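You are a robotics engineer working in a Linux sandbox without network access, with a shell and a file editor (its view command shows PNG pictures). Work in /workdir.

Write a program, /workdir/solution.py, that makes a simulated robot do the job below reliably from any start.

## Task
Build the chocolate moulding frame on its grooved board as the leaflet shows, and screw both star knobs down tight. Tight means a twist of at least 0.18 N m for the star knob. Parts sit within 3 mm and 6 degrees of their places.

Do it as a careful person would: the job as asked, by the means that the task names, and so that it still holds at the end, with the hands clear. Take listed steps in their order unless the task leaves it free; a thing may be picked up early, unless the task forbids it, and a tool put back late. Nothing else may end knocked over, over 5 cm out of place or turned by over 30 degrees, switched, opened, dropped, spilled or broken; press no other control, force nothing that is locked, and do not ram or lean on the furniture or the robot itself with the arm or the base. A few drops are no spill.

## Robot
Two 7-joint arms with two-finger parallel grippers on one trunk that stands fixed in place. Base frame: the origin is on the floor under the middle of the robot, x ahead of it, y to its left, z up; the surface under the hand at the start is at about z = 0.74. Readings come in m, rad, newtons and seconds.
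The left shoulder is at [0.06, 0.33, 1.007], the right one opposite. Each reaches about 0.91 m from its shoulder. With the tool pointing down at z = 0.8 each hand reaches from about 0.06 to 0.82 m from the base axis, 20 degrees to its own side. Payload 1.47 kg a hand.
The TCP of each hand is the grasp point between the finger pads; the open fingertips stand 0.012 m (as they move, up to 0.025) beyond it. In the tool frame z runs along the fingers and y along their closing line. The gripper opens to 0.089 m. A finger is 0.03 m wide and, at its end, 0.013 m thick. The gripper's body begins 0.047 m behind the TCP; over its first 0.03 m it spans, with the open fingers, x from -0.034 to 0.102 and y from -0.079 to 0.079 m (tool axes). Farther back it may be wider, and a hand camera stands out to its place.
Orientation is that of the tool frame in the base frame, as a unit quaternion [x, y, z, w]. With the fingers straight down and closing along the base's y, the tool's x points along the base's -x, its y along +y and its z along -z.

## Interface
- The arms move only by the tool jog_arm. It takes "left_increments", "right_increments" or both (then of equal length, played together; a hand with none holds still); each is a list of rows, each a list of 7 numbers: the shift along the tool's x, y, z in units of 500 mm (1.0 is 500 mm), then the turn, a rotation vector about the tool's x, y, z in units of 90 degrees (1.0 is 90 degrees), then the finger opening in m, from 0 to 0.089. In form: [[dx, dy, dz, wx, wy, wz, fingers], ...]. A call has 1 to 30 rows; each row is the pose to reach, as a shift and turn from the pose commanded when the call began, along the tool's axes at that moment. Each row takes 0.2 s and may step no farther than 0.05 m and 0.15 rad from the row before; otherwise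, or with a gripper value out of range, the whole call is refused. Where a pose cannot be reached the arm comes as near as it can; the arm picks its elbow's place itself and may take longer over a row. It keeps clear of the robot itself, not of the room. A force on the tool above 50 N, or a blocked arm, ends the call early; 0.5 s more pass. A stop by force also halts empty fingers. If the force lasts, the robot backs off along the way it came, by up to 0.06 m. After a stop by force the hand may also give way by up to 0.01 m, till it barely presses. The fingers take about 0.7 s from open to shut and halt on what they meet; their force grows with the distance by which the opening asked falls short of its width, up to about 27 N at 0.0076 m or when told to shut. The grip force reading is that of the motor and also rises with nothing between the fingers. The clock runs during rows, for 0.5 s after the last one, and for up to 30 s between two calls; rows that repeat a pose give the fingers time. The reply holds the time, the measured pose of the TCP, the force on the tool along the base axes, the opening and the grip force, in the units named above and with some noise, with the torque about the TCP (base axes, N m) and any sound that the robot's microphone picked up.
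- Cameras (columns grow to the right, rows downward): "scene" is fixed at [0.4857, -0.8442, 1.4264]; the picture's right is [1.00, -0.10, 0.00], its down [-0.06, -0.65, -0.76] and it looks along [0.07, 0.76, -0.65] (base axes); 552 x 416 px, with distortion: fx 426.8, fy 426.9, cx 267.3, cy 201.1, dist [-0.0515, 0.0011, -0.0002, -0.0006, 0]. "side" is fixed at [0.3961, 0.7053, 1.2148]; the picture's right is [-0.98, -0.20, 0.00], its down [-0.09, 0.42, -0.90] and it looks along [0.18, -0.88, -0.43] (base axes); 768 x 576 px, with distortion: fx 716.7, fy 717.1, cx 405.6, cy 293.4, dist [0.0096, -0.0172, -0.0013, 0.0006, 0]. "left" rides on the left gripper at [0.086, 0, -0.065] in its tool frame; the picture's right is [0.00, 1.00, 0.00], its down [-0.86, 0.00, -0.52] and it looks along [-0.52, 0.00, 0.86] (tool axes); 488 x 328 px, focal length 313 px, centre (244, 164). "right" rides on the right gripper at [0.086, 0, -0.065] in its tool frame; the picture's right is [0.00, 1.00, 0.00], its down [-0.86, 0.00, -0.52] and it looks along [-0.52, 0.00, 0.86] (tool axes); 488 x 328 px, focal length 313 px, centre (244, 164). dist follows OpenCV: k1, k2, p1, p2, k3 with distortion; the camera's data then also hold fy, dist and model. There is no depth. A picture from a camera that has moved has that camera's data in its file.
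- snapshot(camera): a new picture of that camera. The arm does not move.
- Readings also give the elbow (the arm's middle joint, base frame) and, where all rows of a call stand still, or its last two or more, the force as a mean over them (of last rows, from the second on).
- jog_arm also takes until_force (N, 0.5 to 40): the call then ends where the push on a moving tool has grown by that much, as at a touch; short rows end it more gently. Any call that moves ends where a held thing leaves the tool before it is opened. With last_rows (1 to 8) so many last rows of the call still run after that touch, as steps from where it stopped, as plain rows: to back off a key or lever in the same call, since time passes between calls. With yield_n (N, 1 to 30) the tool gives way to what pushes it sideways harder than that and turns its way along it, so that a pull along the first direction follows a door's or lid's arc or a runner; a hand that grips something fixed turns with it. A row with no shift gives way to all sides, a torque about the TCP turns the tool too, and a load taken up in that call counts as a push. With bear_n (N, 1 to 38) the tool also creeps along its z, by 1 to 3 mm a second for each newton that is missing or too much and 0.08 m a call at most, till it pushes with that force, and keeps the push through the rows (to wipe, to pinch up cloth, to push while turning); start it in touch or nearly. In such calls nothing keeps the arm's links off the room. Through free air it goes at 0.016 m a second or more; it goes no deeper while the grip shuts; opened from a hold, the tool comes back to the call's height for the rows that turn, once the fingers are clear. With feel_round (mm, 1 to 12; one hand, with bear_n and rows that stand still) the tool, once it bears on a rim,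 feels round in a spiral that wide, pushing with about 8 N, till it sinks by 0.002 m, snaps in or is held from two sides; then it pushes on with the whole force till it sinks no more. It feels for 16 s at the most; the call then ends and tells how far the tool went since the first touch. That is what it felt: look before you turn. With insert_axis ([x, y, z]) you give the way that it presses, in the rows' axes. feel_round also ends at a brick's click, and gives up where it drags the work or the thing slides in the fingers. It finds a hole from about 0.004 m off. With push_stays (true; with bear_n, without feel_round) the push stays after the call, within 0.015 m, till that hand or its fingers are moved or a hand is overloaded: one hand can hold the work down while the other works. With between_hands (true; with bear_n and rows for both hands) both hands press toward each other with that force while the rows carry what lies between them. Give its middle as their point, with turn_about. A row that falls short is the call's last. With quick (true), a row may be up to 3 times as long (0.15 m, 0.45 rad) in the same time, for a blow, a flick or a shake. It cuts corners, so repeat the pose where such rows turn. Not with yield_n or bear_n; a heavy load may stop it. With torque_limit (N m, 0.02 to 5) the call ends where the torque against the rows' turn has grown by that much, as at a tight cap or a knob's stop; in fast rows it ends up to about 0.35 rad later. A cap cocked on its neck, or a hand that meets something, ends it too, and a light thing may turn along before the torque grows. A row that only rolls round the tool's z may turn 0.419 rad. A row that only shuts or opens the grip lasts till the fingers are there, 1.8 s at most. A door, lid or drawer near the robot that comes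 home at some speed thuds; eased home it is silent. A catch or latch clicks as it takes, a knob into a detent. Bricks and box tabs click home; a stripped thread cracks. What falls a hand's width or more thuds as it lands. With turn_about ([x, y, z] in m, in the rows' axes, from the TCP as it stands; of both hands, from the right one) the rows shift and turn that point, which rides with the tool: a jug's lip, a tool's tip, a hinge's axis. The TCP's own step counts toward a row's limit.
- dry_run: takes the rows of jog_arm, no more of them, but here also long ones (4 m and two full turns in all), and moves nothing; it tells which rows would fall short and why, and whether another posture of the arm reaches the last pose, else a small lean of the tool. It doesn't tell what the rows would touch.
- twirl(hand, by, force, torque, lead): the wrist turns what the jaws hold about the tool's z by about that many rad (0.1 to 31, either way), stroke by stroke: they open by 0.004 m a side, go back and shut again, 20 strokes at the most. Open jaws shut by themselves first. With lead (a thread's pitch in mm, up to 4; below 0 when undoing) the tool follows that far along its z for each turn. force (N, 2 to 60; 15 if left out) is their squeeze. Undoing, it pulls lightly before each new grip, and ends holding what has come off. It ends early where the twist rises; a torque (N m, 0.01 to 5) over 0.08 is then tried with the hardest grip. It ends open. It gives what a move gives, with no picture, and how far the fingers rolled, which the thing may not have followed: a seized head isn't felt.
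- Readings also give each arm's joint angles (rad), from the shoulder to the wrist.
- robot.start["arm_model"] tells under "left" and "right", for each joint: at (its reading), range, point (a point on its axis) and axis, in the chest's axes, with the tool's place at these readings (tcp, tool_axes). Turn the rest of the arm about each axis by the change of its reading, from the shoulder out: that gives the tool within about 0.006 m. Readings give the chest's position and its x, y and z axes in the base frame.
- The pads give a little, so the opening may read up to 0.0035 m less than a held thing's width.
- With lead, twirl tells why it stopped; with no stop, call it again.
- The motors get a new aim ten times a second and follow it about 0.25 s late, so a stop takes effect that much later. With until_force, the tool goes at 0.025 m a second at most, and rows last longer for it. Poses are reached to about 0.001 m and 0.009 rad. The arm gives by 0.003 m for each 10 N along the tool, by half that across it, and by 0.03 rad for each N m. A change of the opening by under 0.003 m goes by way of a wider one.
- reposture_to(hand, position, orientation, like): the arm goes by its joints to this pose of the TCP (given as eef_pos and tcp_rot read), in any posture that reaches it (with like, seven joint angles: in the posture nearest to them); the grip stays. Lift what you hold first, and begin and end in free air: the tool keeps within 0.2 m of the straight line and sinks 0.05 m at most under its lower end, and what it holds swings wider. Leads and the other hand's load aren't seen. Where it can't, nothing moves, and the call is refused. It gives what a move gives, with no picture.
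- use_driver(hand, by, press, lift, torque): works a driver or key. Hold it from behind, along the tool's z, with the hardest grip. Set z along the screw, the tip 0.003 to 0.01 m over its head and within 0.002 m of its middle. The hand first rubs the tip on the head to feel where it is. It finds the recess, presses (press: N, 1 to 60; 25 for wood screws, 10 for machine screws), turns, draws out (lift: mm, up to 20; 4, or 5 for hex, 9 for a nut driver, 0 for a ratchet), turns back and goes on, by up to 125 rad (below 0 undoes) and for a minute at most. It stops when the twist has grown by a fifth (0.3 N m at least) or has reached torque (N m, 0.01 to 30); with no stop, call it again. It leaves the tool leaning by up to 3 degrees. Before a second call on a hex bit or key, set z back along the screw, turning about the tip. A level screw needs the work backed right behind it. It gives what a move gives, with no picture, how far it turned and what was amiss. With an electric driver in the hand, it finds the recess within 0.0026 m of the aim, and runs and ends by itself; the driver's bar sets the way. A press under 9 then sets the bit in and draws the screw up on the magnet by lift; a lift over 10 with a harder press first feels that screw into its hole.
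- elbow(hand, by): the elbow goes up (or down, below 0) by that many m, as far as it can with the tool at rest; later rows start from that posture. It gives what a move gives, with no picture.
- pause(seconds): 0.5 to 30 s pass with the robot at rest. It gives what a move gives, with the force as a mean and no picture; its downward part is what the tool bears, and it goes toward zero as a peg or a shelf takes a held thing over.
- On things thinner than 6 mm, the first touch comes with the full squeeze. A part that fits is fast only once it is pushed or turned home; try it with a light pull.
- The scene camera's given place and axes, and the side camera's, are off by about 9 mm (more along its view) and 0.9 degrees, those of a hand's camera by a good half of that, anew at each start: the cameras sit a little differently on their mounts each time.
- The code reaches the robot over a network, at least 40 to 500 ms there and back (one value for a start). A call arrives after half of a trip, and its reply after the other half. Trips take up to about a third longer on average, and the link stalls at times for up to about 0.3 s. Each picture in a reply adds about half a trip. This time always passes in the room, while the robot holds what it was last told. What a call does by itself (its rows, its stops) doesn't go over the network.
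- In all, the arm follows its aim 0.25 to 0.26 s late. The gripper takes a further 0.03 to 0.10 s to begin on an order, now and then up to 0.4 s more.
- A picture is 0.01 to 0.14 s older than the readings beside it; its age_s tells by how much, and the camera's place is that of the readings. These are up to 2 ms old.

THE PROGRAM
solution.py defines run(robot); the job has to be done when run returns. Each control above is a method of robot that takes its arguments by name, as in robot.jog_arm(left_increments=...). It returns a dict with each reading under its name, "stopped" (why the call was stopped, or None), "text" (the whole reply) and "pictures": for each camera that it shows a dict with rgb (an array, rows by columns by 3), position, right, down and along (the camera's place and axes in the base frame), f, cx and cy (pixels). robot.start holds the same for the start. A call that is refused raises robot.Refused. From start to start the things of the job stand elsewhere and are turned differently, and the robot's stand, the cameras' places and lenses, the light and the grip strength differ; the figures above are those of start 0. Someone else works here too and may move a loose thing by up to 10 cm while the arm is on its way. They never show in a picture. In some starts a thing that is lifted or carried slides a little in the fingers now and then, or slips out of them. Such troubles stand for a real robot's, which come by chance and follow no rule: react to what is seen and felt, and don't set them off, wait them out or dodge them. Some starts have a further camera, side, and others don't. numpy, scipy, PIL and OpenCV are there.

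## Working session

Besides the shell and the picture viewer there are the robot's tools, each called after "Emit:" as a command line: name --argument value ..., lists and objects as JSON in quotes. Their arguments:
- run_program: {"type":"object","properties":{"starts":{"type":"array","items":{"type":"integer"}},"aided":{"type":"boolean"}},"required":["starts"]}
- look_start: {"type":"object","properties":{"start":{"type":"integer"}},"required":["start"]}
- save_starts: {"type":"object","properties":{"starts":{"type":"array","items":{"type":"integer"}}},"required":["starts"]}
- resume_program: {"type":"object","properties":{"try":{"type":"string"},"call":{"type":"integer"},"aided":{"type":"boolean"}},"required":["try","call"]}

Start 0 reads:
time: 0.0
left_eef_pos: [0.4619, 0.0266, 1.0909]
left_tcp_rot: [0.0, 1.0, 0.0, 0.0]
left_wrist_force: [0.1, 0.0, 0.0]
left_torque: [-0.01, -0.01, -0.02]
left_finger_gap: 0.0889
left_gripper_force: 0.0
left_joint angles: [0.443, 0.094, 0.216, 1.576, -0.021, 1.473, -2.48]
left_elbow: [0.1266, 0.285, 1.294]
right_eef_pos: [0.3785, -0.2657, 1.0657]
right_tcp_rot: [-0.001, 1.0, 0.0, 0.0]
right_wrist_force: [0.3, -0.5, 0.0]
right_torque: [-0.01, -0.04, 0.01]
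right_finger_gap: 0.0887
right_gripper_force: 0.0
right_joint angles: [1.271, -0.792, -0.717, 2.213, -0.487, 1.58, -2.426]
right_elbow: [0.0413, -0.5133, 1.2408]
chest position: [-0.0001, -0.0001, 1.0072]
chest axes: [[1.0, 0.0004, 0.0], [-0.0004, 1.0, 0.0], [0.0, 0.0, 1.0]]
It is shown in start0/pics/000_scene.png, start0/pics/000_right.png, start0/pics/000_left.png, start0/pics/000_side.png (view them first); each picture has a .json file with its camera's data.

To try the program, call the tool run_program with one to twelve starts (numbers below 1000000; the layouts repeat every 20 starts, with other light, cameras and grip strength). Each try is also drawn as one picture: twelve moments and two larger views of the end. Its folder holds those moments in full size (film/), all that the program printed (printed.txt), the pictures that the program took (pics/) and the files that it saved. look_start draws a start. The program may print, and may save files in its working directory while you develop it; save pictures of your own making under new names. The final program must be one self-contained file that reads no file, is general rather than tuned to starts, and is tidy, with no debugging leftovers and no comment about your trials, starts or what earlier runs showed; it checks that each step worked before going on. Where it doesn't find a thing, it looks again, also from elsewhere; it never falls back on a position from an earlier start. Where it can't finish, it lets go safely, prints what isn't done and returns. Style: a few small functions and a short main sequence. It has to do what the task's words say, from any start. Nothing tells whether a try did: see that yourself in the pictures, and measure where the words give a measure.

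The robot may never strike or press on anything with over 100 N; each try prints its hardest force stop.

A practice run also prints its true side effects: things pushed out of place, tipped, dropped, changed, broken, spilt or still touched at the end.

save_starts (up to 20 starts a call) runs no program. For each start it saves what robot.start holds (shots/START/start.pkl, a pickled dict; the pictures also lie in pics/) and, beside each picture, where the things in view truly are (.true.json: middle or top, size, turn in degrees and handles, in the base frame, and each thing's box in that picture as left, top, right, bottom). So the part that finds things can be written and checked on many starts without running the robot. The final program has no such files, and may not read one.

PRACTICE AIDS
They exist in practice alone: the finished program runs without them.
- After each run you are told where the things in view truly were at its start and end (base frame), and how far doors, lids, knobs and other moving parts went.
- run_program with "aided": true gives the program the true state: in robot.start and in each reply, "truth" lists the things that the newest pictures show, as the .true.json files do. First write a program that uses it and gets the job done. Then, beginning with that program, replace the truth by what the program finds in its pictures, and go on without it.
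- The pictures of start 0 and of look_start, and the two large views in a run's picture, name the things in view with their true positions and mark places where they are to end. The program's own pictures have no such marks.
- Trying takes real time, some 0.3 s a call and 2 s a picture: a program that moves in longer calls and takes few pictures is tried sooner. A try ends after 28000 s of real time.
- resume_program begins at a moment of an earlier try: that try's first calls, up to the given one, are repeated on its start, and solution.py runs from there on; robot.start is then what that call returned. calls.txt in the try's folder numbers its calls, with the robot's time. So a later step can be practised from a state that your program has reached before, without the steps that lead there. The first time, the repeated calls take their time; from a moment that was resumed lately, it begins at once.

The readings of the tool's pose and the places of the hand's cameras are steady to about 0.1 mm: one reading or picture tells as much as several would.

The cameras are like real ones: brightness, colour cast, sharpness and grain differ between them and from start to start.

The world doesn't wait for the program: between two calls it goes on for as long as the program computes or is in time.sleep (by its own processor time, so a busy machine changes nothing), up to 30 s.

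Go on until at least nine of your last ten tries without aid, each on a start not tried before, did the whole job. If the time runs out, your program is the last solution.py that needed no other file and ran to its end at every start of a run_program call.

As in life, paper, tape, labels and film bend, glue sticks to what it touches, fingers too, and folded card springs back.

```bash
cd /workdir; ls -laR . | head -50; cat start0/pics/*.json | head -150; nproc; free -g; python3 -c "import cv2, scipy, numpy; print(cv2.__version__, scipy.__version__, numpy.__version__)"
```

```text
.:
total 16
drwxr-xr-x  4 agent agent 4096 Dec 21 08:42 .
drwxr-xr-x 22 root  root  4096 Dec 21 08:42 ..
drwxr-xr-x  2 agent agent 4096 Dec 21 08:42 pics
drwxr-xr-x  3 agent agent 4096 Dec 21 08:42 start0

./pics:
total 8
drwxr-xr-x 2 agent agent 4096 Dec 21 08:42 .
drwxr-xr-x 4 agent agent 4096 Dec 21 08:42 ..

./start0:
total 12
drwxr-xr-x 3 agent agent 4096 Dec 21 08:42 .
drwxr-xr-x 4 agent agent 4096 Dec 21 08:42 ..
drwxr-xr-x 2 agent agent 4096 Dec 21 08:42 pics

./start0/pics:
total 1364
drwxr-xr-x 2 agent agent   4096 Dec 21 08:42 .
drwxr-xr-x 3 agent agent   4096 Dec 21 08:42 ..
-rw-r--r-- 1 agent agent    194 Jan  1  1970 000_left.json
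-rw-r--r-- 1 agent agent 220014 Jan  1  1970 000_left.png
-rw-r--r-- 1 agent agent    195 Jan  1  1970 000_right.json
-rw-r--r-- 1 agent agent 231606 Jan  1  1970 000_right.png
-rw-r--r-- 1 agent agent    277 Jan  1  1970 000_scene.json
-rw-r--r-- 1 agent agent 333141 Jan  1  1970 000_scene.png
-rw-r--r-- 1 agent agent    278 Jan  1  1970 000_side.json
-rw-r--r-- 1 agent agent 577734 Jan  1  1970 000_side.png
{"position": [0.3754, 0.0265, 1.156], "right": [-0.0003, 1.0, 0.0001], "down": [0.8562, 0.0002, 0.5167], "along": [0.5167, 0.0002, -0.8562], "f": 312.8, "cx": 244.0, "cy": 164.0, "age_s": 0.038}{"position": [0.2918, -0.265, 1.1315], "right": [-0.0006, 1.0, 0.0001], "down": [0.8559, 0.0005, 0.5171], "along": [0.5171, 0.0004, -0.8559], "f": 312.8, "cx": 244.0, "cy": 164.0, "age_s": 0.028}{"position": [0.4857, -0.8442, 1.4264], "right": [0.9952, -0.0981, 0.0], "down": [-0.0637, -0.646, -0.7606], "along": [0.0746, 0.757, -0.6492], "f": 426.8, "cx": 267.3, "cy": 201.1, "fy": 426.9, "dist": [-0.0515, 0.0011, -0.0002, -0.0006, 0], "model": "radial", "age_s": 0.048}{"position": [0.3961, 0.7053, 1.2148], "right": [-0.9799, -0.1996, 0.0], "down": [-0.0864, 0.4242, -0.9015], "along": [0.1799, -0.8833, -0.4329], "f": 716.7, "cx": 405.6, "cy": 293.4, "fy": 717.1, "dist": [0.0096, -0.0172, -0.0013, 0.0006, 0], "model": "radial", "age_s": 0.032}2
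               total        used        free      shared  buff/cache   available
Mem:               3           0           3           0           0           3
Swap:              0           0           0
4.12.0 1.16.1 2.3.5
```

View /workdir/start0/pics/000_scene.png

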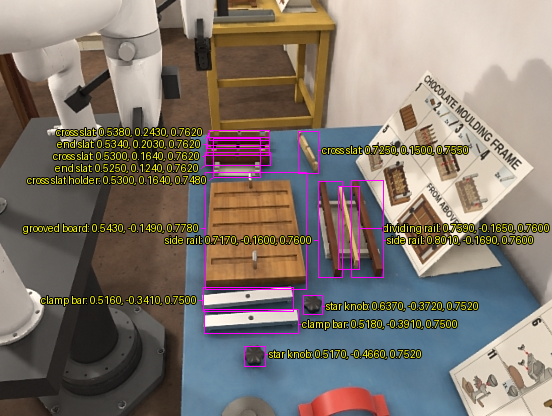

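View /workdir/start0/pics/000_right.png

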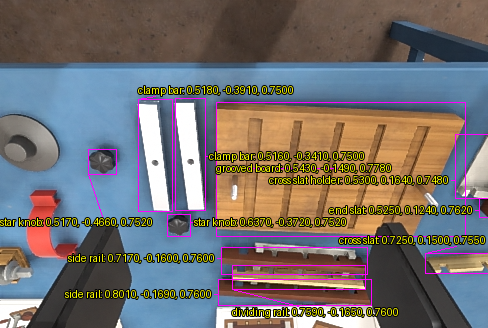

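View /workdir/start0/pics/000_left.png

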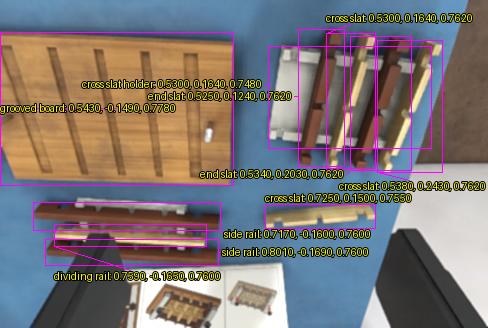

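View /workdir/start0/pics/000_side.png

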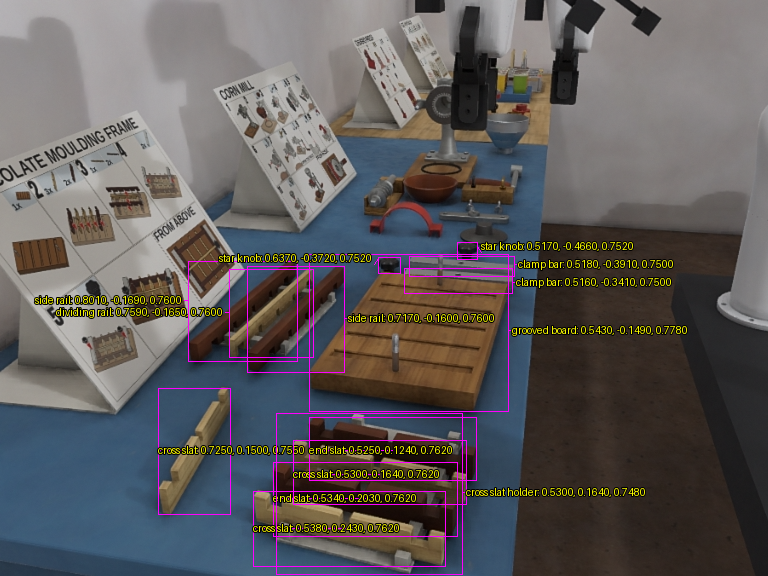

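Emit:
save_starts --starts '[0,1,2,3,4,5,6,7,8,9,10,11,12,13,14,15,16,17,18,19]'

```text
shots/0: start.pkl, pics/000_scene.true.json, pics/000_right.true.json, pics/000_left.true.json, pics/000_side.true.json
shots/1: start.pkl, pics/000_scene.true.json, pics/000_right.true.json, pics/000_left.true.json, pics/000_side.true.json
shots/2: start.pkl, pics/000_scene.true.json, pics/000_right.true.json, pics/000_left.true.json, pics/000_side.true.json
shots/3: start.pkl, pics/000_scene.true.json, pics/000_right.true.json, pics/000_left.true.json, pics/000_side.true.json
shots/4: start.pkl, pics/000_scene.true.json, pics/000_right.true.json, pics/000_left.true.json, pics/000_side.true.json
shots/5: start.pkl, pics/000_scene.true.json, pics/000_right.true.json, pics/000_left.true.json, pics/000_side.true.json
shots/6: start.pkl, pics/000_scene.true.json, pics/000_right.true.json, pics/000_left.true.json, pics/000_side.true.json
shots/7: start.pkl, pics/000_scene.true.json, pics/000_right.true.json, pics/000_left.true.json, pics/000_side.true.json
shots/8: start.pkl, pics/000_scene.true.json, pics/000_right.true.json, pics/000_left.true.json, pics/000_side.true.json
shots/9: start.pkl, pics/000_scene.true.json, pics/000_right.true.json, pics/000_left.true.json, pics/000_side.true.json
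shots/10: start.pkl, pics/000_scene.true.json, pics/000_right.true.json, pics/000_left.true.json, pics/000_side.true.json
shots/11: start.pkl, pics/000_scene.true.json, pics/000_right.true.json, pics/000_left.true.json, pics/000_side.true.json
shots/12: start.pkl, pics/000_scene.true.json, pics/000_right.true.json, pics/000_left.true.json, pics/000_side.true.json
shots/13: start.pkl, pics/000_scene.true.json, pics/000_right.true.json, pics/000_left.true.json, pics/000_side.true.json
shots/14: start.pkl, pics/000_scene.true.json, pics/000_right.true.json, pics/000_left.true.json, pics/000_side.true.json
shots/15: start.pkl, pics/000_scene.true.json, pics/000_right.true.json, pics/000_left.true.json, pics/000_side.true.json
shots/16: start.pkl, pics/000_scene.true.json, pics/000_right.true.json, pics/000_left.true.json, pics/000_side.true.json
shots/17: start.pkl, pics/000_scene.true.json, pics/000_right.true.json, pics/000_left.true.json, pics/000_side.true.json
shots/18: start.pkl, pics/000_scene.true.json, pics/000_right.true.json, pics/000_left.true.json, pics/000_side.true.json
shots/19: start.pkl, pics/000_scene.true.json, pics/000_right.true.json, pics/000_left.true.json, pics/000_side.true.json
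```

```bash
cd /workdir; ls shots/*/pics | head -40; cat shots/0/pics/000_scene.true.json; python3 -c "
import pickle
d=pickle.load(open('shots/0/start.pkl','rb'))
for k,v in d.items():
    if k=='pictures':
        for c,p in v.items(): print(c,{a:(b.shape if a=='rgb' else b) for a,b in p.items()})
    else: print(k,':',v)
"
```

```text
shots/0/pics:
000_left.json
000_left.png
000_left.true.json
000_right.json
000_right.png
000_right.true.json
000_scene.json
000_scene.png
000_scene.true.json
000_side.json
000_side.png
000_side.true.json

shots/1/pics:
000_left.json
000_left.png
000_left.true.json
000_right.json
000_right.png
000_right.true.json
000_scene.json
000_scene.png
000_scene.true.json
000_side.json
000_side.png
000_side.true.json

shots/10/pics:
000_left.json
000_left.png
000_left.true.json
000_right.json
000_right.png
000_right.true.json
000_scene.json
000_scene.png
000_scene.true.json
000_side.json
000_side.png
{"time_s": 0.0, "things": [{"name": "grooved board", "centre": [0.543, -0.149, 0.778], "size": [0.316, 0.2, 0.076], "yaw": -93.0, "tilt": 0, "foot_top_z": [0.74, 0.816], "box": [205, 172, 306, 289]}, {"name": "end slat", "centre": [0.534, 0.203, 0.762], "size": [0.176, 0.014, 0.03], "yaw": -6.0, "tilt": 0, "foot_top_z": [0.747, 0.777], "box": [207, 137, 269, 148]}, {"name": "cross slat", "centre": [0.725, 0.15, 0.755], "size": [0.176, 0.008, 0.03], "yaw": -84.0, "tilt": 0, "foot_top_z": [0.74, 0.77], "box": [298, 131, 318, 173]}, {"name": "cross slat", "centre": [0.538, 0.243, 0.762], "size": [0.176, 0.008, 0.03], "yaw": -6.0, "tilt": 0, "foot_top_z": [0.747, 0.777], "box": [209, 130, 269, 140]}, {"name": "cross slat", "centre": [0.53, 0.164, 0.762], "size": [0.176, 0.008, 0.03], "yaw": -6.0, "tilt": 0, "foot_top_z": [0.747, 0.777], "box": [206, 145,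 269, 155]}, {"name": "end slat", "centre": [0.525, 0.124, 0.762], "size": [0.176, 0.014, 0.03], "yaw": -6.0, "tilt": 0, "foot_top_z": [0.747, 0.777], "box": [205, 152, 270, 165]}, {"name": "side rail", "centre": [0.717, -0.16, 0.76], "size": [0.292, 0.014, 0.026], "yaw": -96.0, "tilt": 0, "foot_top_z": [0.747, 0.773], "box": [318, 181, 342, 277]}, {"name": "dividing rail", "centre": [0.759, -0.165, 0.76], "size": [0.246, 0.008, 0.026], "yaw": -96.0, "tilt": 0, "foot_top_z": [0.747, 0.773], "box": [338, 186, 359, 269]}, {"name": "side rail", "centre": [0.801, -0.169, 0.76], "size": [0.292, 0.014, 0.026], "yaw": -96.0, "tilt": 0, "foot_top_z": [0.747, 0.773], "box": [351, 180, 383, 277]}, {"name": "clamp bar", "centre": [0.516, -0.341, 0.75], "size": [0.024, 0.172, 0.02], "yaw": -89.0, "tilt": 0, "foot_top_z": [0.74, 0.76], "box": [203, 287, 293, 311]}, {"name": "clamp bar", "centre": [0.518, -0.391, 0.75], "size": [0.024, 0.172, 0.02], "yaw": -92.0, "tilt": 0, "foot_top_z": [0.74, 0.76], "box": [204, 309, 298, 333]}, {"name": "star knob", "centre": [0.637, -0.372, 0.752], "size": [0.036, 0.031, 0.024], "yaw": -86.0, "tilt": 0, "foot_top_z": [0.74, 0.764], "box": [303, 295, 322, 314]}, {"name": "star knob", "centre": [0.517, -0.466, 0.752], "size": [0.036, 0.031, 0.024], "yaw": 148.0, "tilt": 0, "foot_top_z": [0.74, 0.764], "box": [244, 346, 265, 366]}, {"name": "cross slat holder", "centre": [0.53, 0.164, 0.748], "size": [0.19, 0.126, 0.016], "yaw": -96.0, "tilt": 0, "foot_top_z": [0.74, 0.756], "box": [213, 138, 260, 177]}]}stopped : None
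text : time: 0.0
left_eef_pos: [0.4619, 0.0266, 1.0909]
left_tcp_rot: [0.0, 1.0, 0.0, 0.0]
left_wrist_force: [0.1, 0.0, 0.0]
left_torque: [-0.01, -0.01, -0.02]
left_finger_gap: 0.0889
left_gripper_force: 0.0
left_joint angles: [0.443, 0.094, 0.216, 1.576, -0.021, 1.473, -2.48]
left_elbow: [0.1266, 0.285, 1.294]
right_eef_pos: [0.3785, -0.2657, 1.0657]
right_tcp_rot: [-0.001, 1.0, 0.0, 0.0]
right_wrist_force: [0.3, -0.5, 0.0]
right_torque: [-0.01, -0.04, 0.01]
right_finger_gap: 0.0887
right_gripper_force: 0.0
right_joint angles: [1.271, -0.792, -0.717, 2.213, -0.487, 1.58, -2.426]
right_elbow: [0.0413, -0.5133, 1.2408]
chest position: [-0.0001, -0.0001, 1.0072]
chest axes: [[1.0, 0.0004, 0.0], [-0.0004, 1.0, 0.0], [0.0, 0.0, 1.0]]
time : 0.0
left_eef_pos : [0.4619, 0.0266, 1.0909]
left_tcp_rot : [0.0, 1.0, 0.0, 0.0]
left_wrist_force : [0.1, 0.0, 0.0]
left_torque : [-0.01, -0.01, -0.02]
left_finger_gap : 0.0889
left_gripper_force : 0.0
left_joint angles : [0.443, 0.094, 0.216, 1.576, -0.021, 1.473, -2.48]
left_elbow : [0.1266, 0.285, 1.294]
right_eef_pos : [0.3785, -0.2657, 1.0657]
right_tcp_rot : [-0.001, 1.0, 0.0, 0.0]
right_wrist_force : [0.3, -0.5, 0.0]
right_torque : [-0.01, -0.04, 0.01]
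right_finger_gap : 0.0887
right_gripper_force : 0.0
right_joint angles : [1.271, -0.792, -0.717, 2.213, -0.487, 1.58, -2.426]
right_elbow : [0.0413, -0.5133, 1.2408]
chest position : [-0.0001, -0.0001, 1.0072]
chest axes : [[1.0, 0.0004, 0.0], [-0.0004, 1.0, 0.0], [0.0, 0.0, 1.0]]
scene {'position': array([ 0.4857, -0.8442,  1.4264]), 'right': array([ 0.9952, -0.0981,  0.    ]), 'down': array([-0.0637, -0.646 , -0.7606]), 'along': array([ 0.0746,  0.757 , -0.6492]), 'f': 426.8, 'cx': 267.3, 'cy': 201.1, 'fy': 426.9, 'dist': array([-0.0515,  0.0011, -0.0002, -0.0006,  0.    ]), 'model': 'radial', 'age_s': 0.048, 'rgb': (416, 552, 3)}
right {'position': array([ 0.2918, -0.265 ,  1.1315]), 'right': array([-6.e-04,  1.e+00,  1.e-04]), 'down': array([8.559e-01, 5.000e-04, 5.171e-01]), 'along': array([ 5.171e-01,  4.000e-04, -8.559e-01]), 'f': 312.8, 'cx': 244.0, 'cy': 164.0, 'age_s': 0.028, 'rgb': (328, 488, 3)}
left {'position': array([0.3754, 0.0265, 1.156 ]), 'right': array([-3.e-04,  1.e+00,  1.e-04]), 'down': array([8.562e-01, 2.000e-04, 5.167e-01]), 'along': array([ 5.167e-01,  2.000e-04, -8.562e-01]), 'f': 312.8, 'cx': 244.0, 'cy': 164.0, 'age_s': 0.038, 'rgb': (328, 488, 3)}
side {'position': array([0.3961, 0.7053, 1.2148]), 'right': array([-0.9799, -0.1996,  0.    ]), 'down': array([-0.0864,  0.4242, -0.9015]), 'along': array([ 0.1799, -0.8833, -0.4329]), 'f': 716.7, 'cx': 405.6, 'cy': 293.4, 'fy': 717.1, 'dist': array([ 0.0096, -0.0172, -0.0013,  0.0006,  0.    ]), 'model': 'radial', 'age_s': 0.032, 'rgb': (576, 768, 3)}
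arm_model : {'left': {'at': [0.44401, 0.09407, 0.21642, 1.57621, -0.02042, 1.47323, -2.47976], 'range': [[-3.05433, 3.05433], [-2.02458, 2.05949], [-3.05433, 3.05433], [-0.05236, 3.15905], [-3.05433, 3.05433], [-1.65806, 3.10669], [-3.05433, 3.05433]], 'point': [[0.06, 0.33, 0.0], [0.06, 0.33, 0.0], [0.0849, 0.3182, 0.2917], [0.1261, 0.2861, 0.2869], [0.402, 0.0733, 0.3307], [0.402, 0.0733, 0.3307], [0.462, 0.0266, 0.2337]], 'axis': [[0.0, 0.0, -1.0], [0.4296, 0.903, 0.0], [-0.0849, 0.0404, -0.9956], [0.6126, 0.7901, -0.0202], [-0.7853, 0.6114, 0.0973], [0.6143, 0.789, 0.0001], [-0.0001, -0.0001, 1.0]], 'slides': [False, False, False, False, False, False, False], 'tcp': [0.462, 0.0266, 0.0839], 'tool_axes': [[-1.0, -0.0003, -0.0001], [-0.0003, 1.0, 0.0001], [0.0001, 0.0001, -1.0]]}, 'right': {'at': [1.27043, -0.79203, -0.71698, 2.21308, -0.48695, 1.579, -2.42583], 'range': [[-3.05433, 3.05433], [-2.02458, 2.05949], [-3.05433, 3.05433], [-0.05236, 3.15905], [-3.05433, 3.05433], [-1.65806, 3.10669], [-3.05433, 3.05433]], 'point': [[0.06, -0.33, 0.0], [0.06, -0.33, 0.0], [-0.0017, -0.5292, 0.2058], [0.0395, -0.5129, 0.234], [0.3211, -0.3157, 0.3055], [0.3211, -0.3157, 0.3055], [0.3785, -0.2658, 0.2085]], 'axis': [[0.0, 0.0, 1.0], [-0.9552, 0.2958, 0.0], [-0.2106, -0.6799, 0.7024], [-0.5835, 0.6639, 0.4677], [0.7541, 0.6567, 0.0088], [-0.6567, 0.7542, -0.0002], [0.0006, 0.0002, -1.0]], 'slides': [False, False, False, False, False, False, False], 'tcp': [0.3786, -0.2657, 0.0587], 'tool_axes': [[-1.0, -0.0006, -0.0006], [-0.0006, 1.0, 0.0002], [0.0006, 0.0002, -1.0]]}}
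```

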